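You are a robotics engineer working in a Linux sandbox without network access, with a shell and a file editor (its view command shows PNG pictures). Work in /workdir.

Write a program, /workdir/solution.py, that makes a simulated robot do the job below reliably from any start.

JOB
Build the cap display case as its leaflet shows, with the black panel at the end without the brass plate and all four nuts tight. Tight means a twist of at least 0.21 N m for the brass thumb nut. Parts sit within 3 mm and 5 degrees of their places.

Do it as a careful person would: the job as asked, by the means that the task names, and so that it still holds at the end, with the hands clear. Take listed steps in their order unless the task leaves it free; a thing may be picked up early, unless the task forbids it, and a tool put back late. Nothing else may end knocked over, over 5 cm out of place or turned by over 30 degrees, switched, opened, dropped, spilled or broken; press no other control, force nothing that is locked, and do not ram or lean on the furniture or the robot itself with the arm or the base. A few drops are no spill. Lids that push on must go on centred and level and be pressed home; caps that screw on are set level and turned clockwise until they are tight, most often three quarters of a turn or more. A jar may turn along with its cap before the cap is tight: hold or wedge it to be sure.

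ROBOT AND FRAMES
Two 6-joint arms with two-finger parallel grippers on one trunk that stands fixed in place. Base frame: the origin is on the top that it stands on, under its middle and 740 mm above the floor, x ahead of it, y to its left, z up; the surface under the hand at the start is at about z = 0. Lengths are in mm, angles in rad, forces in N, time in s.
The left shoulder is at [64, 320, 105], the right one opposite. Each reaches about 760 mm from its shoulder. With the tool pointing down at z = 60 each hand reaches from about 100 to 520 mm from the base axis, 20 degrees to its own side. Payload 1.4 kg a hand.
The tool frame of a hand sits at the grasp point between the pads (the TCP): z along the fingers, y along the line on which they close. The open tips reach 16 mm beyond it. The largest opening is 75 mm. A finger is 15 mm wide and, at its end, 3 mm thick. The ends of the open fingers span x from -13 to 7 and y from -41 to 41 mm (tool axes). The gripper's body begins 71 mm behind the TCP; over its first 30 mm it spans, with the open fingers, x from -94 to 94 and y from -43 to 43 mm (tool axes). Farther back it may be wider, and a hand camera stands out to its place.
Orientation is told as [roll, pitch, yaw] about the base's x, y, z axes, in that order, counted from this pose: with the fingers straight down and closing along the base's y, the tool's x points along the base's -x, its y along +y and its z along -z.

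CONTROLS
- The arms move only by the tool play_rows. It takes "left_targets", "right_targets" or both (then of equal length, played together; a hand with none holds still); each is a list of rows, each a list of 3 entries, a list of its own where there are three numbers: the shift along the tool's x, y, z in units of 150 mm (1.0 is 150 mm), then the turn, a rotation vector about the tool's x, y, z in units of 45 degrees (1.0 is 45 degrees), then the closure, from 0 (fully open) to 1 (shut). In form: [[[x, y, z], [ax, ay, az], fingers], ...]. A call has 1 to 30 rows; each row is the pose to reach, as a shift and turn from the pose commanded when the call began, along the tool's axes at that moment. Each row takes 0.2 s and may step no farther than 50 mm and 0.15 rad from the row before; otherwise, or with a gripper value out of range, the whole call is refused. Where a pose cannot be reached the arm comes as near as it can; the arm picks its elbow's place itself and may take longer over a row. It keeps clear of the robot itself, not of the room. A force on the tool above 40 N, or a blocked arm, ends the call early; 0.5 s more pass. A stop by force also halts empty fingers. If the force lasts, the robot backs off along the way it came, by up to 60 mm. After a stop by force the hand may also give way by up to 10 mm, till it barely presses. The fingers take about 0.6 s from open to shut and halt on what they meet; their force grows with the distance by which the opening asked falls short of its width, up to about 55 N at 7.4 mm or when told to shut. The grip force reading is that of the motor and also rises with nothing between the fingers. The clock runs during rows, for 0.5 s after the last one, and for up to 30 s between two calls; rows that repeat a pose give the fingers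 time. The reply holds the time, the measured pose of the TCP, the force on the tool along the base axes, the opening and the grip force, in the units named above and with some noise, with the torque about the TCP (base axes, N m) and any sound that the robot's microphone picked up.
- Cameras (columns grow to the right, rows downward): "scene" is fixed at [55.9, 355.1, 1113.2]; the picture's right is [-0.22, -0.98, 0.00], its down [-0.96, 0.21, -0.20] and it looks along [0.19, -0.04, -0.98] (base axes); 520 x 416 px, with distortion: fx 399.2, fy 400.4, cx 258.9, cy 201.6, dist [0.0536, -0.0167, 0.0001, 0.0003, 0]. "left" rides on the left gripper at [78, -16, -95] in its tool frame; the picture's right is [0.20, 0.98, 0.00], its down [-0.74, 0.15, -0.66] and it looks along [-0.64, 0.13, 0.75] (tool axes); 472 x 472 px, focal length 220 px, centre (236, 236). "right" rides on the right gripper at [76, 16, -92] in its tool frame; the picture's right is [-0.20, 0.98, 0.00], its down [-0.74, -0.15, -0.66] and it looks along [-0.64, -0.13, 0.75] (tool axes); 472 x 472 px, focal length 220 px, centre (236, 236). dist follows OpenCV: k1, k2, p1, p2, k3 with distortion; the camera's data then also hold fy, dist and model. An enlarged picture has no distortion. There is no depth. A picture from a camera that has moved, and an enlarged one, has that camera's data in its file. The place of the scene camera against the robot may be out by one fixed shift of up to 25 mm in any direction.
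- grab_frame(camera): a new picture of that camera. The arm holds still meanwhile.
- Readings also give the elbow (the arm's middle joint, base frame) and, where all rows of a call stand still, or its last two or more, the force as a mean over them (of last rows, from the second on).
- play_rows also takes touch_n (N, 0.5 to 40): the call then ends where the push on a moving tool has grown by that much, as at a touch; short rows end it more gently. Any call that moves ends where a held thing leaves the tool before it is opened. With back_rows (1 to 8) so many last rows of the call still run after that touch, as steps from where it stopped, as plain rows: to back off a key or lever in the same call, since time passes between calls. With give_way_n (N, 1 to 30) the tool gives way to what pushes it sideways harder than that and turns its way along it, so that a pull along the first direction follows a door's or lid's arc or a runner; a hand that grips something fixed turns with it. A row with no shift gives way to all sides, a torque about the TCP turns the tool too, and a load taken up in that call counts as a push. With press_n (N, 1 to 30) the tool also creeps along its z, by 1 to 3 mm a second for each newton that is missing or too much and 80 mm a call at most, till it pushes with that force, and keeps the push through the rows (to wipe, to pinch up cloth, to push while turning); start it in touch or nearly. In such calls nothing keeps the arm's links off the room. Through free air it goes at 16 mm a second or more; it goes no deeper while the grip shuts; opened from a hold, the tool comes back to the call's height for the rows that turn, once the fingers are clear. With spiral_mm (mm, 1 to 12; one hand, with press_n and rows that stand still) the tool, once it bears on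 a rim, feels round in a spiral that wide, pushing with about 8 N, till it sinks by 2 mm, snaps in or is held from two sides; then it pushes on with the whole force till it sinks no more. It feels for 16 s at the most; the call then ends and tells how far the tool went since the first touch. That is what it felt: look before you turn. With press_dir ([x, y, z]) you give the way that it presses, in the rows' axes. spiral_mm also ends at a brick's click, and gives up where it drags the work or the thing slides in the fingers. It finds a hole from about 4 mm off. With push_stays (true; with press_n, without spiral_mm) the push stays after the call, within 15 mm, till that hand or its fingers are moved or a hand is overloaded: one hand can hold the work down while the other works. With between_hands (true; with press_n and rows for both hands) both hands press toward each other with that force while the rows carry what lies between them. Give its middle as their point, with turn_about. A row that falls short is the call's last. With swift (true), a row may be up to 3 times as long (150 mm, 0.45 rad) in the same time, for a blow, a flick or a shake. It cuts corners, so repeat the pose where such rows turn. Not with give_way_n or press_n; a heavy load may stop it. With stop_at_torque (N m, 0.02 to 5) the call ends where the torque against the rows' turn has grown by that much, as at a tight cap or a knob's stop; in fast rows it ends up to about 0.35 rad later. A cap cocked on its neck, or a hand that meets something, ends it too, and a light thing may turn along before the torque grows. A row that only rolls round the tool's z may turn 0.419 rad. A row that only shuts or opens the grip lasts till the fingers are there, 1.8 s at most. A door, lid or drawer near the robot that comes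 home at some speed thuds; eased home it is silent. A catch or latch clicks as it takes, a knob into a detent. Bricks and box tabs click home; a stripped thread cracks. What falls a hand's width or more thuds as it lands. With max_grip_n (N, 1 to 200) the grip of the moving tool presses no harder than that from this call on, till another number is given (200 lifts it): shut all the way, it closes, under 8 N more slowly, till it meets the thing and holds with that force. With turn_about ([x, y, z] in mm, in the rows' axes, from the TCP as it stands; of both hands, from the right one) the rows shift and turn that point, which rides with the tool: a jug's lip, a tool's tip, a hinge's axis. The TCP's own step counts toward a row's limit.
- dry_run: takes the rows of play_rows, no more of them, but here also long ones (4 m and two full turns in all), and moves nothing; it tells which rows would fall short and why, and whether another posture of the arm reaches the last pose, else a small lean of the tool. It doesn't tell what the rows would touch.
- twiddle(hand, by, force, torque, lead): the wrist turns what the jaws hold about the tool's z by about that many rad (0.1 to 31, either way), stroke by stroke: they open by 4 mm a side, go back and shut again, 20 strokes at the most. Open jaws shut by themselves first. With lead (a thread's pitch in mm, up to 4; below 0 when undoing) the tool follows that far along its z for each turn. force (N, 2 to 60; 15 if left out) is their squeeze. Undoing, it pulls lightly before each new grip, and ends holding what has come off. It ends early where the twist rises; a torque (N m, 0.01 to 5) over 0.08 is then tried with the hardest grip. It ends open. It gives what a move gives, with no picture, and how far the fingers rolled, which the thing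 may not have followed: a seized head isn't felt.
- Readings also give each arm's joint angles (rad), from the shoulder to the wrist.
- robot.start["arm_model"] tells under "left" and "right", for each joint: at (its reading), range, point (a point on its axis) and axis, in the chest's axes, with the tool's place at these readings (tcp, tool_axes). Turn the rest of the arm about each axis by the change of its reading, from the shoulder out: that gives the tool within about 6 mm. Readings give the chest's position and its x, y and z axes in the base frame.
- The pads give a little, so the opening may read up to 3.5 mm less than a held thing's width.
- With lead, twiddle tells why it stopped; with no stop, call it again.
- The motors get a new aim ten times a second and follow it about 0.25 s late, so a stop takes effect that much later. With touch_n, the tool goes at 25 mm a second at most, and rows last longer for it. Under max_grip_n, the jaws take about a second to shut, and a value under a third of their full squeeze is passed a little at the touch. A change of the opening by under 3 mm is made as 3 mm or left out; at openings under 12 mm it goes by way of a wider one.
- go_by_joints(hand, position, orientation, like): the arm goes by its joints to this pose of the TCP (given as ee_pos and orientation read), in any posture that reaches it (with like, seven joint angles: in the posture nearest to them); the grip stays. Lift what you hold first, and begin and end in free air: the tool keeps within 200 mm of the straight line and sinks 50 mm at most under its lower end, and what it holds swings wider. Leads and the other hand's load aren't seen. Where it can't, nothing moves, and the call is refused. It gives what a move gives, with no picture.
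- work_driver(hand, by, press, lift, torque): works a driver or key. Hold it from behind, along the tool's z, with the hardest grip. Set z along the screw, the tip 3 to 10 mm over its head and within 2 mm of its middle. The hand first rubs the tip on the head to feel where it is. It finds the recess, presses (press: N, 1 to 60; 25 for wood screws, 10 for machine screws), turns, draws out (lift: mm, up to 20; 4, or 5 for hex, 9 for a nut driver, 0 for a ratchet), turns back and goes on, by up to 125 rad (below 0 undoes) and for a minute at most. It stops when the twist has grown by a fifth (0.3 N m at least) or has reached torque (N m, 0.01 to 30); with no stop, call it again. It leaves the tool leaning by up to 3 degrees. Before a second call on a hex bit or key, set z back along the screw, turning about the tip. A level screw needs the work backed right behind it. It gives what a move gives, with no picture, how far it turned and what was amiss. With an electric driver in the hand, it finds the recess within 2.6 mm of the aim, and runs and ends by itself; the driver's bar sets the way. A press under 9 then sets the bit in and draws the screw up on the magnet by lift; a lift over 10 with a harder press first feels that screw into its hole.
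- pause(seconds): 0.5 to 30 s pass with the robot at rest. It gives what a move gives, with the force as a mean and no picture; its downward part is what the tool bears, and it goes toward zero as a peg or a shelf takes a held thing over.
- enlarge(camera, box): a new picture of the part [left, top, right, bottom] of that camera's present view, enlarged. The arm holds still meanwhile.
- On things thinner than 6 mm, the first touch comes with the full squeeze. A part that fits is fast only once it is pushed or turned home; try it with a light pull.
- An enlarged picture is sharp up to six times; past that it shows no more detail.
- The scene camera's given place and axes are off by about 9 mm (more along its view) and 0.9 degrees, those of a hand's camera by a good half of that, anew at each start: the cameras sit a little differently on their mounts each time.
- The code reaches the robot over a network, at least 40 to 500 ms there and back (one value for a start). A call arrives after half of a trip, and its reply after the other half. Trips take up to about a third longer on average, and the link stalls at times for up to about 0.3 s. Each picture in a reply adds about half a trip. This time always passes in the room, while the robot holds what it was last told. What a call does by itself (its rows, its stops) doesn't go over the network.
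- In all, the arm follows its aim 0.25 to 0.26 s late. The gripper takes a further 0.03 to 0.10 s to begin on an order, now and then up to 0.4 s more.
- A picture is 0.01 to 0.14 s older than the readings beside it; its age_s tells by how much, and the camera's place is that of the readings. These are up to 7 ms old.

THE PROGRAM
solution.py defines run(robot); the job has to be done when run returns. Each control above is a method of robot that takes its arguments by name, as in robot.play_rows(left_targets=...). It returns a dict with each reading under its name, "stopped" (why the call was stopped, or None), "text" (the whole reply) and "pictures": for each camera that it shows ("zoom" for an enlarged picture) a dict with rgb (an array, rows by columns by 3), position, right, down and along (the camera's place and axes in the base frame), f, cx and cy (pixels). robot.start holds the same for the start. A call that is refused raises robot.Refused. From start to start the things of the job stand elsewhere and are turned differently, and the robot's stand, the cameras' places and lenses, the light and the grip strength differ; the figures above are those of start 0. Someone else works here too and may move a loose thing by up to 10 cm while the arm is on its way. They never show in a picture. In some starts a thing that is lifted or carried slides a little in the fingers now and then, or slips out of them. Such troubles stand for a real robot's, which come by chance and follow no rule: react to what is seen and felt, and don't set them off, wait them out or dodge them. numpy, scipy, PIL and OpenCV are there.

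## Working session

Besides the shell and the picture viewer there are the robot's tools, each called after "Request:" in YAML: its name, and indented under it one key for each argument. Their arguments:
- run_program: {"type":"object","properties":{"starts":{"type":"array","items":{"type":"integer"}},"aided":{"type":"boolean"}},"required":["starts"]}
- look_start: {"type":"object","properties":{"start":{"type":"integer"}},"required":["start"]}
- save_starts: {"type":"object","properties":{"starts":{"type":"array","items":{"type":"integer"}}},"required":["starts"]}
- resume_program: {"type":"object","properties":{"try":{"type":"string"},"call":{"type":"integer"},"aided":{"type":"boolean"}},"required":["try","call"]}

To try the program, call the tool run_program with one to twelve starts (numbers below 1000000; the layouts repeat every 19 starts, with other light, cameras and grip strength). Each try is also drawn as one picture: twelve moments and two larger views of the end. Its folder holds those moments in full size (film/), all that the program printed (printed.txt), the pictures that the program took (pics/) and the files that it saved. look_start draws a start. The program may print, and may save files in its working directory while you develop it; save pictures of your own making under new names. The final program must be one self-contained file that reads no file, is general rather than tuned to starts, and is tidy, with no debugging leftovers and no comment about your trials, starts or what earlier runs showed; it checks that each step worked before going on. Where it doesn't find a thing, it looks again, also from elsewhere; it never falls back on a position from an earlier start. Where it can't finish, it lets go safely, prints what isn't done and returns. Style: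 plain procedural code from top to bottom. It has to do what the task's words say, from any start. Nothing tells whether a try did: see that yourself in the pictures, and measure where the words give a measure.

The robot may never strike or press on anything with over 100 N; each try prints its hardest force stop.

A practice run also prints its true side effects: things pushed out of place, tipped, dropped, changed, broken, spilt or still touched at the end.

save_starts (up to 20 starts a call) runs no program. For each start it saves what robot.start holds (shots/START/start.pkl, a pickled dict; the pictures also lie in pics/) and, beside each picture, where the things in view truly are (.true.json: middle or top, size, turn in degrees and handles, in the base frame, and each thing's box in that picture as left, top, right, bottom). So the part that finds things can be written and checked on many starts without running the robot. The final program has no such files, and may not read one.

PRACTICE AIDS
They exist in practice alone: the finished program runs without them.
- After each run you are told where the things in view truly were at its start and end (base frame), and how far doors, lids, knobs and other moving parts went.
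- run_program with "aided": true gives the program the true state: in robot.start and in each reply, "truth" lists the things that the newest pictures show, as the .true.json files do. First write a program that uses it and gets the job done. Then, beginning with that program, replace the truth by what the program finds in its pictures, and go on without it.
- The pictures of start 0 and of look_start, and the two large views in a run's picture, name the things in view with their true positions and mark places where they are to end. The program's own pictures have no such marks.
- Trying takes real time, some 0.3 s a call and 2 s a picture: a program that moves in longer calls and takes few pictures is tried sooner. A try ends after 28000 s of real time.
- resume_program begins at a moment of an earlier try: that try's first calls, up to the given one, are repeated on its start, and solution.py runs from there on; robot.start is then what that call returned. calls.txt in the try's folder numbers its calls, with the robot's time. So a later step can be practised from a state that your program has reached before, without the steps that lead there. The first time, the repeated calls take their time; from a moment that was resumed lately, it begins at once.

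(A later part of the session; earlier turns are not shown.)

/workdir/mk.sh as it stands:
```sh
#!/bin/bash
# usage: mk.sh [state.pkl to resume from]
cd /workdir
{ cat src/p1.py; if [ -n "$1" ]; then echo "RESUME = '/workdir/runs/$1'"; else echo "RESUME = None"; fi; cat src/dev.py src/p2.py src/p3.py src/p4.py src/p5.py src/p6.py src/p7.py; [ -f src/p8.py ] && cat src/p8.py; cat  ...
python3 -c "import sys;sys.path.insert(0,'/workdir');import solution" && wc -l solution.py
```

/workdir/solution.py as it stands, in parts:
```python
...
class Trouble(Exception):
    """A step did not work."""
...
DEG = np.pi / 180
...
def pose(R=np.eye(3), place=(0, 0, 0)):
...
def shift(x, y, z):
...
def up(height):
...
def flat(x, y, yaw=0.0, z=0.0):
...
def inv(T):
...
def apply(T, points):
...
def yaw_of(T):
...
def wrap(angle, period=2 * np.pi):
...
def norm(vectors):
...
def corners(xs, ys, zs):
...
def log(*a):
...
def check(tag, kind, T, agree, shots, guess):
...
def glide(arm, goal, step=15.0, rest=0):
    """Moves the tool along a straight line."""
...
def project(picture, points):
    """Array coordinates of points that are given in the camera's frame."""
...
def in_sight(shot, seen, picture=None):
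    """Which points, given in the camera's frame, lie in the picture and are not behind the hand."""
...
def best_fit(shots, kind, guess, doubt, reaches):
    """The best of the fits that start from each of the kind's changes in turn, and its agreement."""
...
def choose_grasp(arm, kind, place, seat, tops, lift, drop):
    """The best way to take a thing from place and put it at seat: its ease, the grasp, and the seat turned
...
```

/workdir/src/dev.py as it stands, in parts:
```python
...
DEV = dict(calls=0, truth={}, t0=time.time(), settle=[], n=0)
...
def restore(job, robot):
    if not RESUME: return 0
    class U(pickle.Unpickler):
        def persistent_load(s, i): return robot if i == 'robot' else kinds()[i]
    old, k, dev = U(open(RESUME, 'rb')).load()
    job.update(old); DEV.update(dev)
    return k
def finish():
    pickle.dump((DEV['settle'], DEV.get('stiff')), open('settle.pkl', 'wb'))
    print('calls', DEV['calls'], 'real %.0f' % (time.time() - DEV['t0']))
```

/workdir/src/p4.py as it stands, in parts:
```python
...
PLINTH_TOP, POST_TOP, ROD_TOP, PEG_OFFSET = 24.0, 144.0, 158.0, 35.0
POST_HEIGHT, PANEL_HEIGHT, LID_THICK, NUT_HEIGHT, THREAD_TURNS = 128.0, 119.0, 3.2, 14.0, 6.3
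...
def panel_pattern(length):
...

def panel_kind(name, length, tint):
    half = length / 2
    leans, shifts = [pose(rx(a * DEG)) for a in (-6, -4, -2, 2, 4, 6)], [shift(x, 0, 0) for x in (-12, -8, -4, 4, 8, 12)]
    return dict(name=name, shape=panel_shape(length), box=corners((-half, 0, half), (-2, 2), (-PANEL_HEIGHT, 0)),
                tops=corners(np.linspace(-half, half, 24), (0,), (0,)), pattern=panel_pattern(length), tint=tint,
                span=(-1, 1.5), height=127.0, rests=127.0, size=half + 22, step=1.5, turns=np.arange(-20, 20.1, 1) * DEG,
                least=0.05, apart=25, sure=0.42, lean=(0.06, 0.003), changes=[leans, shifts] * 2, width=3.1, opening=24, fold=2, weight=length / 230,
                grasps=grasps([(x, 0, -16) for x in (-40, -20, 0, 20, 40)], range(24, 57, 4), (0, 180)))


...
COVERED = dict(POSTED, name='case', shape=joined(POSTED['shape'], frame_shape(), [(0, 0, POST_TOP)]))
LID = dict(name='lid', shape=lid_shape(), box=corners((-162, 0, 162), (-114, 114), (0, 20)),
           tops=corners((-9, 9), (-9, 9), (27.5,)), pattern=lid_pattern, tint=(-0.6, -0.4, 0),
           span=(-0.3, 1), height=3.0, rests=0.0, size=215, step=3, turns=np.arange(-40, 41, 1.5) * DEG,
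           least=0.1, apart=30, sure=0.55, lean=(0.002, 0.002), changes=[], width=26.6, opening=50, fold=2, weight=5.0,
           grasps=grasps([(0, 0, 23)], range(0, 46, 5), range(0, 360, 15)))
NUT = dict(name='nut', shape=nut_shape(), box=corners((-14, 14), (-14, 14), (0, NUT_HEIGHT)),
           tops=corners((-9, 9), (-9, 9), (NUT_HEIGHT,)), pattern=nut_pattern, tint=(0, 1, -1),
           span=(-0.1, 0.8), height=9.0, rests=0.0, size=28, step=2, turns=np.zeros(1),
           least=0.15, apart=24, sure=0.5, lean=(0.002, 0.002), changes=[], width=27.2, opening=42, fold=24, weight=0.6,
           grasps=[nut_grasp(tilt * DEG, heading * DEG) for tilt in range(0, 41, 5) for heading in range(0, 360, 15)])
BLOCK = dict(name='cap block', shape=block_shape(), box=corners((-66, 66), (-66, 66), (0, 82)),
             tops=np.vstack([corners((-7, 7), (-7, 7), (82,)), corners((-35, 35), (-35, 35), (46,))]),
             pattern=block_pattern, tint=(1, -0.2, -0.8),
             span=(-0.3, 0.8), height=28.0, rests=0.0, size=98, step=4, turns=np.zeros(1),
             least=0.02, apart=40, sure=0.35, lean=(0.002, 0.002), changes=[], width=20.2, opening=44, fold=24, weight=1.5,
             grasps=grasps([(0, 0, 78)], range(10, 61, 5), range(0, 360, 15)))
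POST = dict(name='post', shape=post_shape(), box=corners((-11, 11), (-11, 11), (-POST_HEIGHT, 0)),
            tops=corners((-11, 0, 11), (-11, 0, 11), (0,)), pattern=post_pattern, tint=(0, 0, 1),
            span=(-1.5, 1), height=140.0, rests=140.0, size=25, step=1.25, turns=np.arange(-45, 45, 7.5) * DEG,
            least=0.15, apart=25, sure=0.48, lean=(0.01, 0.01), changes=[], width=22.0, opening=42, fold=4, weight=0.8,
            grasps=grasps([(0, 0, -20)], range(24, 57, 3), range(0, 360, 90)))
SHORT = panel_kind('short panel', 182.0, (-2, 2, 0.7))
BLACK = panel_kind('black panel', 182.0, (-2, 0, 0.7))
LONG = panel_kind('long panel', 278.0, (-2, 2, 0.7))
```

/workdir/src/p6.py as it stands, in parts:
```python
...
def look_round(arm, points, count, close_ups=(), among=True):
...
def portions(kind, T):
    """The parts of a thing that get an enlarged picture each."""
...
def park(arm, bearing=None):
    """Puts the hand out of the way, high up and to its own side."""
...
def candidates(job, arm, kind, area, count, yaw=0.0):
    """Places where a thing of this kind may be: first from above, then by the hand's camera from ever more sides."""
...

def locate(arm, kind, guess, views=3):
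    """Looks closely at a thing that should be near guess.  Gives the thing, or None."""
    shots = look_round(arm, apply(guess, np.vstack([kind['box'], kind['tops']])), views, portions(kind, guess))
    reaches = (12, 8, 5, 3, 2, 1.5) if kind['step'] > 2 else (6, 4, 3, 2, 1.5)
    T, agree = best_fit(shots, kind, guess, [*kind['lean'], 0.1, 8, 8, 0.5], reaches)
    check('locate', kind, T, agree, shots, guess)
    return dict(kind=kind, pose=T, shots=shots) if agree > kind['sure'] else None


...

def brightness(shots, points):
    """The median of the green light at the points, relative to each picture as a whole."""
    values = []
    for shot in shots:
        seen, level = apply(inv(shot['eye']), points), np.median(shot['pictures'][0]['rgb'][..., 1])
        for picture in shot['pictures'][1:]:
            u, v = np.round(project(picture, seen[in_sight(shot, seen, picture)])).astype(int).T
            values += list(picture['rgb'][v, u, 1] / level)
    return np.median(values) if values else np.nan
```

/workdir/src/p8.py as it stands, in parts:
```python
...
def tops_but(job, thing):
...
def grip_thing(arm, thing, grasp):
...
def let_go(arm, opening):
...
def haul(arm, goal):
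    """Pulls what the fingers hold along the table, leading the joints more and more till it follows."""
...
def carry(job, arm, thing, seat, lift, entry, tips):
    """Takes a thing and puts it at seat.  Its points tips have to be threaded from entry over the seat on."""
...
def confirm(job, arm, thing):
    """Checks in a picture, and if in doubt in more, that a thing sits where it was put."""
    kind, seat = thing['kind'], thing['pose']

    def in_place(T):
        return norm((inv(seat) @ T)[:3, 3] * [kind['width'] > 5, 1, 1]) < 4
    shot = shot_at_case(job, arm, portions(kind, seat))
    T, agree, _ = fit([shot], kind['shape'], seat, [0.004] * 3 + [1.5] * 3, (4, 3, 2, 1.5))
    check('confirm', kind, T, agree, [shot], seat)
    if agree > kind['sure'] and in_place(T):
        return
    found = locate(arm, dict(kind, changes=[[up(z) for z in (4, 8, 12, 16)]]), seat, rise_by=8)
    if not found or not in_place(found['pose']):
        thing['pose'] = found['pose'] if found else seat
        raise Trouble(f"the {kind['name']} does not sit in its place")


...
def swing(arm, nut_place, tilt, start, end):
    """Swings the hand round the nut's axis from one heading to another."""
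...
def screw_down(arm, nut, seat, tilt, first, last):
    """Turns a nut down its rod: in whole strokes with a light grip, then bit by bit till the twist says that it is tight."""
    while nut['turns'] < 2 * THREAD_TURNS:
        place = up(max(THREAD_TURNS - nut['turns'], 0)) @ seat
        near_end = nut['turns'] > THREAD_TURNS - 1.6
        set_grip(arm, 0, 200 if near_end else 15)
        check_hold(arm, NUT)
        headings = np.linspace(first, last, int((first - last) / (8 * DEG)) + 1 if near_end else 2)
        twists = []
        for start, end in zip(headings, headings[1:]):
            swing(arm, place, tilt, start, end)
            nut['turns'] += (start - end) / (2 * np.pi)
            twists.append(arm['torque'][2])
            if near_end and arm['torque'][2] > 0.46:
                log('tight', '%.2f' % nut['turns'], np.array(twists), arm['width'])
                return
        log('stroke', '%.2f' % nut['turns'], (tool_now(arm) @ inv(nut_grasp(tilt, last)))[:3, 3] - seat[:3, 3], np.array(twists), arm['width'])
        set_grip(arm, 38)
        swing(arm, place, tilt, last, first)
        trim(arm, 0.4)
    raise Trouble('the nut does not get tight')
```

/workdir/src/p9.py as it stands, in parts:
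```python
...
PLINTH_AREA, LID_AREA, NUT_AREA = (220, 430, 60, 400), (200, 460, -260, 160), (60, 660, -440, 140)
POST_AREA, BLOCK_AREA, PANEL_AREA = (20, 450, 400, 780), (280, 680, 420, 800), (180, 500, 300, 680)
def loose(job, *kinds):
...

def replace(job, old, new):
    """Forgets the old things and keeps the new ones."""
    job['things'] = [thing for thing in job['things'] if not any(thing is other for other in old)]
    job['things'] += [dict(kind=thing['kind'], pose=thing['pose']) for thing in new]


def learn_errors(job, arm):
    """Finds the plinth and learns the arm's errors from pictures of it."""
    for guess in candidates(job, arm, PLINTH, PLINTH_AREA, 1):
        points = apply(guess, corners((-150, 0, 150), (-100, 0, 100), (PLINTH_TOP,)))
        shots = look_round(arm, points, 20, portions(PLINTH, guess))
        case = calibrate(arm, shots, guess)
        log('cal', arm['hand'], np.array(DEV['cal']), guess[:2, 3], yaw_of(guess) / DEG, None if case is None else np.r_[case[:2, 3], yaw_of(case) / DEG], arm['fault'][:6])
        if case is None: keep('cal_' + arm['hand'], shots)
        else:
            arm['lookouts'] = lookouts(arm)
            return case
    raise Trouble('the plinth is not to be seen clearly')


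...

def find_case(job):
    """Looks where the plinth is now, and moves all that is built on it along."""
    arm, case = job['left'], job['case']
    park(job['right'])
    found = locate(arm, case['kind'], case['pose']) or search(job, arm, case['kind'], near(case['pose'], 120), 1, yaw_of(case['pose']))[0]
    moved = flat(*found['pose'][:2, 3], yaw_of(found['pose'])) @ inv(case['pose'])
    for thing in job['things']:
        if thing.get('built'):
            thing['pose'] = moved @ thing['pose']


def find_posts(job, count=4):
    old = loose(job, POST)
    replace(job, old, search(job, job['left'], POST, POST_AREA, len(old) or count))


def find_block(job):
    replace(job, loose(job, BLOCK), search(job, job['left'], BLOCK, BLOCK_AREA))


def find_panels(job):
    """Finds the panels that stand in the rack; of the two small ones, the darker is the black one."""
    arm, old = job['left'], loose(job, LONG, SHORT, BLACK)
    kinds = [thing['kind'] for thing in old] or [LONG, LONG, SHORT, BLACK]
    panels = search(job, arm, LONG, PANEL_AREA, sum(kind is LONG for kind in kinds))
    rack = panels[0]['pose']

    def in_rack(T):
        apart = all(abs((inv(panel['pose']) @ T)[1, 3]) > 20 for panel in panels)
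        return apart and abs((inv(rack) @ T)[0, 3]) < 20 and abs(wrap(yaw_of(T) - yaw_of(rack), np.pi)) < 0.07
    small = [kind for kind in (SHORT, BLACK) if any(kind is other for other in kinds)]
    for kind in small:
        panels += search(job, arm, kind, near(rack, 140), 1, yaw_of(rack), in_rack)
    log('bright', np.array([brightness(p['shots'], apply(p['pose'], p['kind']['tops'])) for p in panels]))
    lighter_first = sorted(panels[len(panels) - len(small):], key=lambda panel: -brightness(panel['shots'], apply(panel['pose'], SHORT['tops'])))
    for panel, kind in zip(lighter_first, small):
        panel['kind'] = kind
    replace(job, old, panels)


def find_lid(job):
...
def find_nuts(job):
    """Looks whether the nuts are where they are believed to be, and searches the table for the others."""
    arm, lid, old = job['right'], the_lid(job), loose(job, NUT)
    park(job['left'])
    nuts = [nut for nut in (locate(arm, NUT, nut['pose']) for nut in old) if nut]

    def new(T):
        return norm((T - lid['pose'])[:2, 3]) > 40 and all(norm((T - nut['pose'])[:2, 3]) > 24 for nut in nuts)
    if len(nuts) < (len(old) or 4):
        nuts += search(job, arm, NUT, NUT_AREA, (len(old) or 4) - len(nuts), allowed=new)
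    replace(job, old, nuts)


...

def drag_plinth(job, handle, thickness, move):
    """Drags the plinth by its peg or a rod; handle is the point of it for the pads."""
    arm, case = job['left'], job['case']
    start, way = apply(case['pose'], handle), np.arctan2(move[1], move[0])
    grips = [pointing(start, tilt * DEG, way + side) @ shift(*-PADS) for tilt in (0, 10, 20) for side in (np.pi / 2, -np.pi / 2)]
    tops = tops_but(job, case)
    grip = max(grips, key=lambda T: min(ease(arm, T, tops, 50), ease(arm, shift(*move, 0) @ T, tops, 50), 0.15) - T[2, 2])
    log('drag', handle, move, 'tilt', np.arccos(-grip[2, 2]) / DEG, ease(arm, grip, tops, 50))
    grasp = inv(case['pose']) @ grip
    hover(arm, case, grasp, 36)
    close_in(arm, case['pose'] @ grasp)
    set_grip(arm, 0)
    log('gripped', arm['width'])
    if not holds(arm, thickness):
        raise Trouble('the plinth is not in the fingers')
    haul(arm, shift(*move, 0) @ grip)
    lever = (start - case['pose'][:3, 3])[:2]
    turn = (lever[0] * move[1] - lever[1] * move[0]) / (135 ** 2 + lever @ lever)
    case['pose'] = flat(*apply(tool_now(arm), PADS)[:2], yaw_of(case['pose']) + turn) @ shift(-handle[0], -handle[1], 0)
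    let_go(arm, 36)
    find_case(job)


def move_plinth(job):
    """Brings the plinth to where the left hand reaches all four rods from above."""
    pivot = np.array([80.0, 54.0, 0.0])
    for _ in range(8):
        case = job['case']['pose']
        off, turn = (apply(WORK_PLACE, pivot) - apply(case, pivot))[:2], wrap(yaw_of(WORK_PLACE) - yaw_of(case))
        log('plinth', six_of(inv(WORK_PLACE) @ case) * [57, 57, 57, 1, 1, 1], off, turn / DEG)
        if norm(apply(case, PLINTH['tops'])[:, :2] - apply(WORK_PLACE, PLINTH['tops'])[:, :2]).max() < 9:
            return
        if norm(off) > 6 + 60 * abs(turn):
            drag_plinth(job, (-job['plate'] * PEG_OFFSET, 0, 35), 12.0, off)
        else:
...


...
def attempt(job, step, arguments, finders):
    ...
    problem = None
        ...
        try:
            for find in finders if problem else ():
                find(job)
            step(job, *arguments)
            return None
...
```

```bash
cd /workdir; python3 - <<'E'
p=open('src/p6.py').read()
old=p[p.index("def locate"):]
new='''def brightness(shots, points):
    """The median of the green light at the points, relative to each picture as a whole."""
    values = []
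    for shot in shots:
        seen, level = apply(inv(shot['eye']), points), np.median(shot['pictures'][0]['rgb'][..., 1])
        for picture in shot['pictures'][1:]:
            u, v = np.round(project(picture, seen[in_sight(shot, seen, picture)])).astype(int).T
            values += list(picture['rgb'][v, u, 1] / level)
    return np.median(values) if values else np.nan


def locate(arm, kind, guess, height_doubt=0.5):
    """Looks closely at a thing that should be near guess.  Gives its pose, or None."""
    shots = look_round(arm, apply(guess, np.vstack([kind['box'], kind['tops']])), 3, portions(kind, guess))
    reaches = (12, 8, 5, 3, 2, 1.5) if kind['step'] > 2 else (6, 4, 3, 2, 1.5)
    T, agree = best_fit(shots, kind, guess, [*kind['lean'], 0.1, 8, 8, height_doubt], reaches)
    check('locate', kind, T, agree, shots, guess)
    if 'dark' in kind: log('bright %.2f' % brightness(shots, apply(T, kind['tops'])))
    if 'dark' in kind and kind['dark'] != (brightness(shots, apply(T, kind['tops'])) < 0.68):
        return None
    return T if agree > kind['sure'] else None


def search(job, arm, kind, area, count=1, yaw=0.0, allowed=lambda T: True, found=()):
    """Finds the poses of things of a kind in the area until, with those found before, there are so many."""
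    found = list(found)

    def new(T):
        return T is not None and allowed(T) and all(norm((T - other)[:2, 3]) > kind['apart'] for other in found)
    for guess in candidates(job, arm, kind, area, count + 4, yaw) if len(found) < count else ():
        if new(guess):
            T = locate(arm, kind, guess)
            found += [T] * new(T)
            if len(found) == count:
                break
    if len(found) < count:
        raise Trouble(f"the {kind['name']} is not to be seen")
    return found


def near(T, distance):
    return T[0, 3] - distance, T[0, 3] + distance, T[1, 3] - distance, T[1, 3] + distance


'''
p=p.replace(old,new)
open('src/p6.py','w').write(p)

p=open('src/p4.py').read()
p=p.replace("def panel_kind(name, length, tint):","def panel_kind(name, length, dark):")
p=p.replace("pattern=panel_pattern(length), tint=tint,","pattern=panel_pattern(length), dark=dark,\n                tint=(-2, 0 if dark else 2, 0.7),")
p=p.replace("sure=0.42","sure=0.55")
p=p.replace("182.0, (-2, 2, 0.7))","182.0, False)").replace("182.0, (-2, 0, 0.7))","182.0, True)").replace("278.0, (-2, 2, 0.7))","278.0, False)")
open('src/p4.py','w').write(p)

p=open('src/p8.py').read()
p=p.replace("""    found = locate(arm, dict(kind, changes=[[up(z) for z in (4, 8, 12, 16)]]), seat, rise_by=8)
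    if not found or not in_place(found['pose']):
        thing['pose'] = found['pose'] if found else seat
""","""    T = locate(arm, dict(kind, changes=[[up(z) for z in (4, 8, 12, 16)]]), seat, 8)
    if T is None or not in_place(T):
        thing['pose'] = seat if T is None else T
""")
p=p.replace("""            swing(arm, place, tilt, start, end)
            nut['turns'] += (start - end) / (2 * np.pi)
""","""            nut['turns'] += (start - end) / (2 * np.pi)
            swing(arm, place, tilt, start, end)
""")
open('src/p8.py','w').write(p)

p=open('src/p9.py').read()
old=p[p.index("def replace"):p.index("def learn_errors")]
p=p.replace(old,'')
old=p[p.index("def find_case"):p.index("def drag_plinth")]
new='''def find_case(job):
    """Looks where the plinth is now, and takes all that is built on it to have moved along."""
    arm, kind, before = job['left'], job['case']['kind'], job['case']['pose']
    park(job['right'])
    T = locate(arm, kind, before)
    if T is None:
        T = search(job, arm, kind, near(before, 120), 1, yaw_of(before))[0]
    for thing in job['things']:
        if thing.get('built'):
            thing['pose'] = flat(*T[:2, 3], yaw_of(T)) @ inv(before) @ thing['pose']


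def find(job, arm, kind, area, count, yaw=0.0, allowed=lambda T: True):
    """Looks whether the loose ones of so many parts are where they were, and searches the area for the others."""
    old = [thing for thing in loose(job, kind) if 'turns' not in thing]
    rest = [thing for thing in job['things'] if not any(thing is other for other in old)]
    seen = [T for T in (locate(arm, kind, thing['pose']) for thing in old) if T is not None and allowed(T)]
    found = search(job, arm, kind, area, count - sum(thing['kind'] is kind for thing in rest), yaw, allowed, seen)
    job['things'] = rest + [dict(kind=kind, pose=T) for T in found]


def find_posts(job):
    find(job, job['left'], POST, POST_AREA, 4)


def find_block(job):
    find(job, job['left'], BLOCK, BLOCK_AREA, 1)


def find_panels(job):
    """Finds the long panels first, and then the small ones in the other slots of the same rack."""
    find(job, job['left'], LONG, PANEL_AREA, 2)
    longs = [panel['pose'] for panel in loose(job, LONG)]

    def fits(T):
        (x, _), gap = (inv(longs[0]) @ T)[:2, 3], min(abs((inv(long) @ T)[1, 3]) for long in longs)
        in_rack = gap > 20 and abs(x) < 20 and abs(wrap(yaw_of(T) - yaw_of(longs[0]), np.pi)) < 0.07
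        return in_rack or T[2, 3] > PLINTH_TOP + PANEL_HEIGHT - 5
    for kind in SHORT, BLACK:
        find(job, job['left'], kind, near(longs[0], 140), 1, yaw_of(longs[0]), fits)


def find_lid(job):
    park(job['left'])
    find(job, job['right'], LID, LID_AREA, 1)


def the_lid(job):
    return next(thing for thing in job['things'] if thing['kind'] is LID)


def find_nuts(job):
    park(job['left'])
    find(job, job['right'], NUT, NUT_AREA, 4, allowed=lambda T: norm((T - the_lid(job)['pose'])[:2, 3]) > 25)


def find_parts(job):
    for finder in find_posts, find_block, find_panels, find_lid, find_nuts:
        finder(job)


# ---------------------------------------------------------------- making room

WORK_PLACE, LID_PLACE = flat(301, 99, 13 * DEG), flat(352, -156, 8 * DEG)


def on_lid(lid_pose, nut):
    """Whether a nut lies on the lid, clear of its knob and its holes."""
    x, y, z = (inv(lid_pose) @ nut['pose'])[:3, 3]
    return abs(x) < 120 and abs(y) < 85 and z > -5 and np.hypot(x, y) > 55


def gather_nuts(job):
    """Lays the nuts on the lid, which will bring them within the left hand's reach."""
    lid, nuts = the_lid(job)['pose'], [nut for nut in loose(job, NUT) if 'turns' not in nut]
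    places = [lid @ shift(*spot) for spot in corners((-60, 60), (-48, 48), (LID_THICK,))]
    for nut in nuts:
        if not on_lid(lid, nut):
            place = max(places, key=lambda T: min(min(norm((T - other['pose'])[:2, 3]), 60) for other in nuts))
            carry(job, job['right'], nut, place, 40, 0, np.zeros((1, 3)))


def lid_moved(job, start):
    """Takes the nuts on the lid to have come along with it from start."""
    for nut in loose(job, NUT):
        if on_lid(start, nut):
            nut['pose'] = the_lid(job)['pose'] @ inv(start) @ nut['pose']


def slide_lid(job):
    arm, lid = job['right'], the_lid(job)
    gather_nuts(job)
    grasp = choose_grasp(arm, dict(LID, fold=1), lid['pose'], LID_PLACE, tops_but(job, lid), 40, 40)[1]
    grip_thing(arm, lid, grasp)
    start = lid['pose']
    haul(arm, pose(start[:3, :3], LID_PLACE[:3, 3]) @ grasp)
    glide(arm, LID_PLACE @ grasp, 8, rest=1)
    let_go(arm, LID['opening'])
    T = locate(arm, LID, LID_PLACE)
    lid['pose'] = LID_PLACE if T is None else T
    lid_moved(job, start)
    if T is None:
        raise Trouble('the lid is not where it was slid to')


'''
p=p.replace(old,new)
p=p.replace("""    pivot = np.array([80.0, 54.0, 0.0])
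""","""    pivot = np.array([80.0, 54.0, 0.0])
    park(job['right'])
""")
p=p.replace("""    park(job['left'])
    start = the_lid(job)['pose']
""","""    park(job['left'])
    gather_nuts(job)
    start = the_lid(job)['pose']
""")
p=p.replace("""            for find in finders if problem else ():
                find(job)
""","""            for finder in finders if problem else ():
                finder(job)
""")
open('src/p9.py','w').write(p)
E
./mk.sh; python3 -m pyflakes solution.py 2>/dev/null | head
```

```text
1738 solution.py
```

```bash
cd /workdir; python3 - <<'E'
d=open('src/dev.py').read()
d=d.replace("""    job.update(old); DEV.update(dev)
""","""    job.update(old); DEV.update(dev)
    job.setdefault('plate', -1); job['case']['built'] = True
    for h in 'left', 'right': job[h].setdefault('thing', None)
    if k >= 15: job['case']['kind'] = COVERED
""")
open('src/dev.py','w').write(d)
E
./mk.sh 023_start0/state15.pkl
```

```text
1741 solution.py
```

Request:
resume_program:
  try: "023_start0"
  call: 1181
  aided: true

```text
start 0: the program ran to its end; ended at 3852 s after 1060 calls; force stops 0; side effects: none; picture: runs/026_start0/film.png
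truly, at the start (base frame, mm): case plinth middle [320.0, 211.0, 79.0], turned -90.0 degrees; slotted post middle [209.0, 619.0, 76.0], turned -90.0 degrees; slotted post middle [273.0, 619.0, 76.0], turned -90.0 degrees; slotted post middle [209.0, 555.0, 76.0], turned -90.0 degrees; slotted post middle [273.0, 555.0, 76.0], turned -90.0 degrees; short panel middle [290.0, 363.0, 67.0], turned -5.0 degrees; back panel middle [291.0, 400.0, 67.0], turned -6.0 degrees; long panel middle [297.0, 438.0, 67.0], turned -5.0 degrees; long panel middle [301.0, 476.0, 67.0], turned -5.0 degrees; cap block middle [422.0, 610.0, 41.0], turned -149.0 degrees; case lid middle [343.0, -39.0, 14.0], turned -89.0 degrees; brass thumb nut middle [228.0, -262.0, 7.0], turned 114.0 degrees; brass thumb nut middle [343.0, -258.0, 7.0], turned 48.0 degrees; brass thumb nut middle [566.0, -202.0, 7.0], turned -19.0 degrees; brass thumb nut middle [438.0, -247.0, 7.0], turned -150.0 degrees; button tin middle [388.0, -425.0, 13.0], turned -90.0 degrees
truly, at the end (base frame, mm): case plinth middle [302.0, 99.0, 79.0], turned -76.0 degrees; slotted post middle [184.0, -31.0, 80.0], turned 104.0 degrees; slotted post middle [421.0, 229.0, 80.0], turned -76.0 degrees; slotted post middle [468.0, 39.0, 80.0], turned -167.0 degrees; slotted post middle [137.0, 160.0, 80.0], turned -166.0 degrees; short panel middle [160.0, 65.0, 84.0], turned -76.0 degrees; back panel middle [445.0, 134.0, 84.0], turned -76.0 degrees; long panel middle [327.0, 4.0, 84.0], turned 14.0 degrees; long panel middle [280.0, 195.0, 84.0], turned 14.0 degrees; cap block middle [335.0, 108.0, 65.0], turned 76.0 degrees; case lid middle [304.0, 101.0, 158.0], turned -76.0 degrees; brass thumb nut middle [184.0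, -31.0, 154.0], turned 80.0 degrees; brass thumb nut middle [137.0, 159.0, 154.0], turned 51.0 degrees; brass thumb nut middle [421.0, 229.0, 154.0], turned 3.0 degrees; brass thumb nut middle [468.0, 39.0, 154.0], turned -91.0 degrees; thimble middle [235.0, -425.0, 11.0], turned -90.0 degrees
The case is built and its four nuts are tight.
calls 2241 real 1846
```

```bash
cd /workdir; grep -v "stroke [0-4]\." runs/026_start0/out.txt | cut -c1-190
```

```text
[1181] STEP 15 a nut
[1181] stroke [ 40.    22.07 -87.93]
[1187] hover nut [369.2  67.1 147.7] d [-0.  0. -0.] [1.2 0.  0.1] yaw 28.9 lean [-0. -0.] agree 0.74 err[-0. -1.]
[1193] gripped 25.1 [-0.03 -0.01  0.13  0.35 -0.02  0.79]
[1194] lifted [ 1.59  0.18 -1.92] [-2.5 -0.2 -1.4] 25.1
[1201] case_left case [298.6  98.4   1.5] d [-0.1  0.   0.1] [ 0.4 -0.6  1.5] yaw 13.9 lean [-0.   0.1] agree 0.57 err[-3.  0.]
[1201] held nut [464.8  40.  165.5] d [ 0.4 -0.1 -0. ] [ 0.4 -1.2 -0.9] yaw 102.3 lean [0.4 0. ] agree 0.65 err[-2. -2.]
[1212] lower 13.2 [[0.0, -0.4, 13.2]] [-2.1  0.6 -2.9] 24.8
[1213] STIR 1 [10.45]
[1214] lower 5.3 [[0.9, 0.4, 5.3]] [-2.5  1.5 -1.1] 24.8
[1218] captive 1.056046801803634 [[0.88 1.04 5.97]
 [0.4  0.23 5.48]
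 [0.88 0.7  5.89]]
[1296] stroke 5.19 [ 0.22 -1.17  1.73] [0.07 0.04 0.04 0.05 0.04 0.06 0.09 0.05 0.05 0.02 0.04 0.03 0.07] 25.7
[1312] stroke 5.50 [0.14 0.28 1.32] [-0.03  0.05  0.06  0.01  0.02  0.03  0.07  0.02  0.01  0.01  0.05  0.01  0.03] 26.4
[1328] stroke 5.81 [ 0.2  -1.36  0.38] [0.02 0.06 0.05 0.05 0.07 0.09 0.06 0.05 0.04 0.06 0.04 0.03 0.07] 26.4
[1344] stroke 6.11 [ 0.46 -2.27  0.8 ] [0.04 0.08 0.06 0.05 0.06 0.03 0.05 0.08 0.04 0.1  0.07 0.18 0.11] 24.8
[1353] tight 6.25 [0.15 0.2  0.07 0.28 0.4  0.72] 25.1
[1358] case_left case [298.5  98.4   0.2] d [ 0. -0. -0.] [ 0.3 -0.6  0.2] yaw 13.8 lean [-0.1 -0. ] agree 0.49 err[-2.  1.]
[1358] confirm nut [462.2  38.7 147.2] d [-0.  -0.1 -0. ] [-1.1 -0.1  0. ] yaw -0.0 lean [-0.1  0. ] agree 0.74 err[-1. -2.]
[1358] CHECKPOINT 16 real 403 s
[1358] STEP 16 a nut
[1358] stroke [ 20.    43.74 -66.26]
[1363] hover nut [342.8 162.4 147.6] d [-0. -0.  0.] [-1.7  3.2 -0. ] yaw 13.9 lean [-0. -0.] agree 0.65 err[-0. -1.]
[1367] gripped 25.7 [ 0.12 -0.12  0.19  0.3  -0.13 -0.02]
[1368] lifted [ 1.08 -0.55 -0.88] [-1.4  0.  -1.8] 25.7
[1375] case_left case [299.4  99.4   1.4] d [-0.1 -0.   0. ] [1.4 0.1 1.4] yaw 13.9 lean [-0.1  0. ] agree 0.53 err[-3. -1.]
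[1375] held nut [415.  229.8 164.9] d [-0.  -0.2 -0. ] [-0.7  0.8 -0.4] yaw 83.7 lean [ 0.1 -0.4] agree 0.75 err[ 2. -1.]
[1382] lower 12.9 [[0.1, 0.4, 12.9]] [ 0.1 -0.4 -0.8] 25.7
[1383] STIR 1 [10.98]
[1384] lower 10.5 [[2.9, 0.9, 10.5]] [-1.2 -0.5  4.2] 25.4
[1385] STIR 2 [10.49]
[1386] lower 10.5 [[3.4, 1.5, 10.5]] [-2.6  1.1  0.9] 25.4
[1387] STIR 3 [10.51]
[1388] lower 10.7 [[3.7, 1.1, 10.7]] [-0.9  1.3  1.6] 25.4
[1389] STIR 4 [10.8]
[1390] lower 10.8 [[3.9, 1.3, 10.8]] [0.3 0.  2.8] 25.4
[1391] STIR 5 [10.81]
[1392] lower 10.7 [[2.1, 0.7, 10.7]] [-0.6 -0.7  5. ] 25.4
[1393] AGAIN it does not go in
[1398] case_left case [299.2  99.3   1.3] d [-0. -0.  0.] [1.2 0.1 1.2] yaw 13.9 lean [-0.1 -0. ] agree 0.57 err[-2. -0.]
[1398] held nut [416.9 230.  167.3] d [ 0.5  1.  -0. ] [ 0.6  0.2 -0.2] yaw 84.0 lean [0.6 0.8] agree 0.74 err[ 1. -1.]
[1413] lower 12.3 [[-0.8, 0.6, 12.3]] [-2.   0.3 -1.8] 25.1
[1414] STIR 1 [10.62]
[1415] lower 10.7 [[1.3, 1.7, 10.7]] [-2.   0.4  2.3] 25.1
[1416] STIR 2 [10.66]
[1417] lower 10.6 [[2.2, 2.1, 10.6]] [-0.3 -0.2  3.5] 25.1
[1418] STIR 3 [10.46]
[1419] lower 10.4 [[1.8, 1.1, 10.4]] [-1.1  1.5  2.7] 25.1
[1420] STIR 4 [10.36]
[1421] lower 10.5 [[1.8, 1.0, 10.5]] [-0.3 -1.4  5. ] 25.1
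[1422] STIR 5 [10.46]
[1423] lower 10.7 [[1.9, 0.2, 10.7]] [ 1.6 -1.4  5.4] 25.1
[1424] AGAIN it does not go in
[1429] case_left case [299.3  99.1   1.1] d [-0.  0.  0.] [ 1.3 -0.1  1.1] yaw 13.9 lean [-0.1  0. ] agree 0.55 err[-2. -0.]
[1429] held nut [415.5 229.7 168.1] d [0.2 0.4 0. ] [-0.4  0.7  0.2] yaw 83.8 lean [ 0.2 -0.1] agree 0.76 err[ 1. -0.]
[1436] lower 13.3 [[-0.0, 0.5, 13.3]] [-0.3  0.2 -1.5] 25.1
[1437] STIR 1 [11.48]
[1438] lower 11.3 [[2.3, 0.2, 11.3]] [-1.9 -1.4  1.1] 25.1
[1439] STIR 2 [11.29]
[1440] lower 11.5 [[3.0, 0.4, 11.5]] [ 0.6 -0.7  1.8] 25.1
[1441] STIR 3 [11.39]
[1442] lower 11.8 [[1.0, -0.5, 11.8]] [ 1.1 -1.2  4.3] 25.1
[1443] STIR 4 [11.56]
[1444] lower 11.7 [[0.5, -0.6, 11.7]] [ 0.4 -2.   4.5] 25.1
[1445] STIR 5 [11.57]
[1446] lower 11.8 [[1.0, -1.1, 11.8]] [ 0.8 -0.3  4.3] 25.1
[1447] AGAIN it does not go in
[1447] TROUBLE it does not go in
[1452] lower 55.1 [[-0.5, 0.2, 55.1]] [0.9 0.2 0.2] 25.1
[1453] lower 31.9 [[-0.7, 0.3, 31.9]] [ 1.6 -0.6  1. ] 25.1
[1454] lower 8.4 [[0.3, -0.4, 8.4]] [ 1.8 -0.5  0.2] 25.1
[1455] lower 0.0 [[-0.4, -0.3, 0.0]] [0.4 0.9 1.7] 25.1
[1471] locate case [296.9  99.7   0.6] d [ 0.1 -0.1  0.1] [-1.   1.   0.6] yaw 14.0 lean [-0.2 -0.1] agree 0.58 err[ 0. -1.]
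[1483] locate nut [253.   39.4 147.5] d [-0.  -0.   0.1] [ 1.8  1.3 -0. ] yaw 13.9 lean [-0.1 -0. ] agree 0.65 err[-2.  1.]
[1492] locate nut [229.3 133.5 147.4] d [ 0.  -0.  -0.1] [ 1.2  2.3 -0.1] yaw 13.8 lean [-0.1 -0. ] agree 0.72 err[-1.  1.]
[1502] locate nut [344.4 161.1 147.3] d [ 0. -0. -0.] [ 1.3 -1.6 -0.3] yaw 13.8 lean [-0.1 -0. ] agree 0.76 err[-1. -0.]
[1503] stroke [ 20.    43.86 -66.14]
[1508] hover nut [343.9 160.7 147.4] d [-0. -0.  0.] [-0.6 -0.3  0.1] yaw 13.8 lean [-0.1 -0. ] agree 0.67 err[-1. -0.]
[1511] gripped 25.1 [ 0.01 -0.34  0.16  0.73 -0.73  0.69]
[1512] lifted [ 0.06 -1.16 -0.77] [-1.7  0.9 -1.8] 25.1
[1521] case_left case [299.3  98.7   1. ] d [ 0.   0.  -0.1] [ 2.1 -1.6  1. ] yaw 13.9 lean [ 0. -0.] agree 0.53 err[-2.  0.]
[1521] held nut [412.7 231.5 166. ] d [-0.1 -0.3  0. ] [1.1 2.  0.4] yaw 84.1 lean [-0.1 -0.4] agree 0.80 err[ 2. -2.]
[1528] lower 13.9 [[-0.2, -0.5, 13.9]] [-0.9  0.3 -1. ] 25.1
[1529] lower 10.7 [[1.9, -0.9, 10.7]] [ 0.8 -0.7  4.4] 25.1
[1530] STIR 1 [10.66]
[1531] lower 10.4 [[2.7, 0.5, 10.4]] [-2.2  0.1  2.6] 25.1
[1532] STIR 2 [10.29]
[1533] lower 10.4 [[3.5, 0.7, 10.4]] [ 0.  -0.9  5. ] 25.1
[1534] STIR 3 [10.4]
[1535] lower 10.4 [[3.7, 0.1, 10.4]] [-1.7 -1.7  3.8] 25.1
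[1536] STIR 4 [10.42]
[1537] lower 10.5 [[3.3, -0.7, 10.5]] [-0.6 -0.7  4.1] 25.1
[1538] STIR 5 [10.47]
[1539] lower 10.7 [[2.3, -2.4, 10.7]] [ 0.2 -1.2  5.1] 25.1
[1540] AGAIN it does not go in
[1545] case_left case [299.3  99.3   1.3] d [-0.  0. -0.] [ 2.3 -0.9  1.3] yaw 14.0 lean [0. 0.] agree 0.53 err[-2. -0.]
[1545] held nut [415.8 228.8 166.6] d [ 0.1 -0.2  0. ] [-0.5 -0.1 -0.5] yaw 83.6 lean [ 0.2 -0.2] agree 0.76 err[ 2. -3.]
[1559] lower 14.2 [[-0.3, -0.2, 14.2]] [-1.2  0.5 -2. ] 25.1
[1560] lower 5.9 [[-0.3, -0.6, 5.9]] [2.3 0.4 2.6] 25.1
[1564] captive 0.7750647465928563 [[-0.16 -0.12  5.9 ]
 [-0.21 -0.88  5.74]
 [-0.51  0.02  6.22]]
[1642] stroke 5.19 [ 1.11 -0.65  0.46] [0.04 0.05 0.04 0.04 0.06 0.06 0.06 0.05 0.09 0.02 0.03 0.02 0.06] 25.7
[1658] stroke 5.50 [ 0.96 -0.12  1.24] [ 0.03 -0.01  0.03  0.    0.    0.    0.06  0.02  0.01  0.05  0.03  0.07 -0.02] 26.4
[1674] stroke 5.81 [0.87 0.21 0.25] [0.06 0.05 0.04 0.03 0.04 0.09 0.06 0.02 0.09 0.06 0.07 0.07 0.07] 26.4
[1690] stroke 6.11 [0.9  0.04 0.54] [ 0.04 -0.03  0.03  0.04  0.01  0.04  0.03  0.01  0.04  0.03  0.04  0.09  0.09] 25.1
[1701] tight 6.30 [0.06 0.18 0.17 0.28 0.17 0.15 0.39 0.51] 25.1
[1706] case_left case [298.1  99.    0.3] d [-0.1  0.  -0. ] [ 1.  -0.9  0.3] yaw 14.0 lean [-0.   0.1] agree 0.58 err[-2. -0.]
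[1706] confirm nut [413.3 230.  148.1] d [-0. -0.  0.] [-1.5 -0.1  0.9] yaw 0.0 lean [-0.  0.] agree 0.78 err[ 2. -1.]
[1706] CHECKPOINT 17 real 983 s
[1706] STEP 17 a nut
[1706] stroke [  15.    -40.22 -125.22]
[1711] hover nut [252.2  40.  147.5] d [-0. -0.  0.] [-0.7  0.8  0. ] yaw 13.9 lean [-0.1 -0. ] agree 0.69 err[-2.  0.]
[1717] gripped 26.7 [ 0.   -0.26  0.01  0.23 -0.49 -1.77]
[1718] lifted [ 1.38 -0.49  3.16] [-1.   1.2 -1.5] 26.7
[1725] case_left case [297.5  98.9   0.6] d [-0.   0.   0.1] [ 0.5 -0.9  0.6] yaw 14.1 lean [0. 0.] agree 0.58 err[-2. -0.]
[1725] held nut [177.  -30.7 161.5] d [-0.3  0.3  0. ] [-1.1  0.9 -2.2] yaw 19.6 lean [0.6 0.1] agree 0.74 err[-1.  0.]
[1733] lower 14.2 [[0.3, 0.5, 14.2]] [-1.   1.3 -0.7] 26.7
[1734] lower 10.9 [[1.0, -1.7, 10.9]] [-0.2 -1.6  4. ] 26.7
[1735] STIR 1 [10.95]
[1736] lower 11.1 [[1.5, -3.1, 11.1]] [-0.2 -1.8  4.3] 26.7
[1737] STIR 2 [11.03]
[1738] lower 11.1 [[1.8, -3.1, 11.1]] [ 0.3 -1.3  4.2] 26.7
[1739] STIR 3 [11.13]
[1740] lower 11.0 [[2.3, -3.1, 11.0]] [0.2 0.3 4.2] 26.7
[1741] STIR 4 [11.03]
[1742] lower 11.2 [[1.9, -3.4, 11.2]] [ 0.5 -2.9  4.3] 26.7
[1743] STIR 5 [11.03]
[1744] lower 11.4 [[1.7, -5.5, 11.4]] [ 0.2 -2.   4.5] 26.7
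[1745] AGAIN it does not go in
[1750] case_left case [297.9 100.    0.4] d [-0.   0.   0.3] [1.1 0.  0.4] yaw 14.3 lean [0. 0.] agree 0.58 err[-2. -1.]
[1750] held nut [177.5 -29.8 168.7] d [0.6 0.2 0. ] [-2.   1.6  0.7] yaw 20.0 lean [ 0.1 -0.5] agree 0.74 err[-0. -1.]
[1759] lower 13.6 [[-0.1, 0.3, 13.6]] [ 0.7 -0.8  0. ] 26.7
[1760] lower 7.6 [[-2.0, 0.0, 7.6]] [ 0.2 -2.2  3.8] 26.7
[1764] captive 3.2781095847585844 [[-0.86  0.9   8.93]
 [-2.88 -0.83 10.85]
 [-1.51  0.55  8.89]]
[1868] stroke 5.19 [1.52 0.33 1.33] [ 0.05  0.04  0.06 -0.02  0.08  0.01  0.05  0.01  0.07  0.06] 25.1
[1881] stroke 5.43 [ 0.97 -0.03  1.11] [0.08 0.07 0.08 0.06 0.04 0.03 0.04 0.05 0.1  0.02] 25.4
[1894] stroke 5.67 [1.43 0.37 1.42] [0.06 0.04 0.05 0.07 0.07 0.05 0.08 0.04 0.05 0.06] 25.7
[1907] stroke 5.90 [1.96 0.91 0.83] [ 0.04  0.06  0.04  0.02 -0.01  0.03  0.01  0.04  0.06  0.08] 26.4
[1920] stroke 6.14 [1.71 0.78 0.03] [0.04 0.06 0.06 0.05 0.04 0.11 0.1  0.17 0.15 0.23] 26.7
[1928] tight 6.26 [0.34 0.43 0.17 0.28 0.55] 24.8
[1933] case_left case [298.   99.   -1.6] d [0. 0. 0.] [ 1.  -1.  -1.6] yaw 14.0 lean [ 0. -0.] agree 0.54 err[-2. -0.]
[1933] confirm nut [178.7 -30.1 149. ] d [-0.1 -0.  -0. ] [-0.2  0.6  1.8] yaw -0.0 lean [-0.   0.1] agree 0.73 err[-1. -0.]
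[1933] CHECKPOINT 18 real 1350 s
[1933] STEP 18 a nut
[1933] stroke [  25.    -13.05 -108.05]
[1938] hover nut [228.8 134.4 147.4] d [-0. -0. -0.] [-0.2  1.   0. ] yaw 13.8 lean [-0.1 -0. ] agree 0.68 err[-1. -0.]
[1941] gripped 25.1 [-0.09 -0.18 -0.08  0.95 -0.07 -0.12]
[1942] lifted [ 0.41 -0.48 -1.45] [ 0.1  1.2 -1.9] 25.1
[1949] case_left case [297.6 100.1   0.8] d [0.1 0.2 0.1] [0.8 0.2 0.8] yaw 14.1 lean [ 0.2 -0. ] agree 0.69 err[-2. -1.]
[1949] held nut [129.7 158.8 165.5] d [-0.1 -0.1  0. ] [-1.1  0.8 -0.4] yaw 47.0 lean [-0.2  0.2] agree 0.76 err[2. 1.]
[1951] lower 14.0 [[-0.4, 0.2, 14.0]] [-0.2 -0.5  0.1] 25.1
[1952] lower 10.7 [[0.5, -0.7, 10.7]] [-0.8  1.1  7.9] 25.1
[1953] STIR 1 [10.6]
[1954] lower 10.6 [[1.6, -1.2, 10.6]] [-0.9  0.4  7.2] 25.1
[1955] STIR 2 [10.6]
[1956] lower 10.0 [[2.9, -2.8, 10.0]] [0.2 0.9 7.5] 25.1
[1957] STIR 3 [9.83]
[1958] lower 10.5 [[3.6, -3.9, 10.5]] [0.6 1.9 6.4] 25.1
[1959] STIR 4 [10.54]
[1960] lower 10.7 [[4.8, -4.7, 10.7]] [1.2 1.  4.3] 25.1
[1961] STIR 5 [10.68]
[1962] lower 10.7 [[4.3, -5.8, 10.7]] [0.7 0.2 3.4] 25.1
[1963] AGAIN it does not go in
[1968] case_left case [297.2  99.7   0.5] d [0.1 0.2 0. ] [ 0.3 -0.   0.5] yaw 14.1 lean [ 0.2 -0. ] agree 0.68 err[-1. -1.]
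[1968] held nut [130.5 159.6 167.3] d [0.3 0.2 0. ] [-0.5  1.1  0.4] yaw 47.1 lean [0.3 0.2] agree 0.74 err[3. 1.]
[1971] lower 13.7 [[-0.3, -0.0, 13.7]] [ 1.2  0.6 -0.6] 25.1
[1972] STIR 1 [11.27]
[1973] lower 11.2 [[0.5, -1.3, 11.2]] [0.3 0.6 6.8] 25.1
[1974] STIR 2 [11.15]
[1975] lower 11.5 [[2.5, -2.2, 11.5]] [-0.6  0.3  7.7] 25.1
[1976] STIR 3 [11.4]
[1977] lower 11.5 [[2.7, -3.2, 11.5]] [0.6 1.1 4.7] 25.1
[1978] STIR 4 [11.29]
[1979] lower 11.7 [[4.0, -4.2, 11.7]] [-0.1  0.   4.5] 25.1
[1980] STIR 5 [11.69]
[1981] lower 11.2 [[3.7, -4.9, 11.2]] [0.6 0.4 3. ] 25.1
[1982] AGAIN it does not go in
[1988] case_left case [297.2  99.5   0.4] d [0.  0.2 0.1] [ 0.2 -0.3  0.4] yaw 14.1 lean [0.2 0. ] agree 0.69 err[-1. -1.]
[1988] held nut [132.3 161.2 166.4] d [0.2 0.2 0. ] [-0.1  0.6 -0.6] yaw 47.2 lean [0.1 0. ] agree 0.72 err[3. 1.]
[1997] lower 13.4 [[0.4, -0.2, 13.4]] [ 0.2  0.  -0.9] 25.1
[1998] STIR 1 [11.72]
[1999] lower 11.5 [[1.3, -1.5, 11.5]] [-0.7  0.8  2.8] 25.1
[2000] STIR 2 [11.53]
[2001] lower 11.7 [[2.7, -2.6, 11.7]] [0.2 0.7 5.1] 25.1
[2002] STIR 3 [11.75]
[2003] lower 11.8 [[3.7, -3.7, 11.8]] [0.7 1.4 4.7] 25.1
[2004] STIR 4 [11.76]
[2005] lower 11.8 [[4.5, -4.0, 11.8]] [-0.2  0.3  4.9] 25.1
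[2006] STIR 5 [11.67]
[2007] lower 11.7 [[3.7, -4.6, 11.7]] [0.5 1.2 6.6] 25.1
[2008] AGAIN it does not go in
[2008] TROUBLE it does not go in
[2016] lower 55.4 [[0.2, 0.3, 55.4]] [ 0.7  0.5 -0.8] 25.1
[2017] lower 31.4 [[-0.9, -1.7, 31.4]] [ 0.9 -0.5  0.9] 25.1
[2018] lower 7.8 [[-1.6, -0.8, 7.8]] [ 0.2 -0.2  0.3] 25.1
[2019] lower 0.4 [[-0.2, -2.6, 0.4]] [-0.5 -0.5  2.9] 25.1
[2036] locate case [296.8  98.8   0.5] d [-0.1 -0.1 -0.2] [-0.3 -0.8  0.5] yaw 13.8 lean [-0.2  0. ] agree 0.54 err[-1.  0.]
[2048] locate nut [231.2 128.7 148.1] d [ 0.  -0.  -0.1] [ 0.9 -6.   0.7] yaw 13.7 lean [-0.1 -0. ] agree 0.71 err[-1.  2.]
[2050] stroke [  25.    -13.06 -108.06]
[2056] hover nut [229.1 129.6 148.1] d [-0. -0. -0.] [-1.8  1.3 -0.1] yaw 13.7 lean [-0.1 -0. ] agree 0.73 err[1. 1.]
[2059] gripped 26.4 [ 0.07 -0.1   0.08 -0.84 -0.63 -0.05]
[2060] lifted [ 0.48 -0.77 -2.05] [-0.8  0.7 -1.3] 26.4
[2066] case_left case [297.2  99.2   0.5] d [0.  0.2 0.1] [0.5 0.2 0.5] yaw 14.0 lean [ 0.2 -0. ] agree 0.68 err[-1. -0.]
[2066] held nut [130.1 158.5 165.9] d [-0.5 -0.1  0. ] [-1.1  0.5 -1.7] yaw 37.0 lean [-0.2  0.3] agree 0.81 err[1. 1.]
[2067] lower 14.6 [[-0.2, 0.3, 14.6]] [-0.1 -1.2  0.9] 26.4
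[2068] lower 6.2 [[-0.7, -0.4, 6.2]] [-1.8 -2.7  4.2] 26.0
[2072] captive 0.7622415476426699 [[-0.57 -0.09  6.21]
 [-0.39 -0.81  6.37]
 [-0.47 -0.26  6.43]]
[2156] stroke 5.01 [1.31 0.66 0.65] [-0.01 -0.02  0.05 -0.01  0.06  0.05  0.    0.03  0.02 -0.01  0.02] 25.1
[2170] stroke 5.28 [1.27 0.79 1.54] [-0.02 -0.01  0.    0.03  0.06  0.03  0.07  0.    0.08  0.04  0.01] 25.1
[2184] stroke 5.54 [ 1.18  0.99 -0.04] [-0.01  0.04  0.01 -0.05  0.04  0.01  0.01  0.01 -0.02 -0.01 -0.02] 25.1
[2198] stroke 5.81 [0.98 0.29 0.72] [-0.01  0.01  0.02  0.01  0.01  0.05 -0.01 -0.01  0.01  0.01  0.08] 25.1
[2212] stroke 6.07 [1.12 1.41 1.3 ] [-0.01  0.04 -0.04  0.06  0.06  0.05 -0.01  0.08  0.04  0.01  0.04] 24.8
[2226] stroke 6.33 [ 0.62 -0.68  1.63] [ 0.02  0.01  0.12  0.04  0.01 -0.01  0.03  0.04  0.09  0.07  0.01] 24.8
[2235] tight 6.48 [0.04 0.07 0.1  0.17 0.32 0.53] 25.1
[2240] case_left case [298.2  99.4  -0. ] d [-0.  -0.1  0.3] [ 1.4  0.2 -0. ] yaw 14.1 lean [-0.1  0. ] agree 0.68 err[-2. -1.]
[2240] confirm nut [131.  160.2 148.2] d [-0.  0. -0.] [-0.6  1.1  1. ] yaw -0.0 lean [0. 0.] agree 0.78 err[ 0. -0.]
[2240] CHECKPOINT 19 real 1844 s
```

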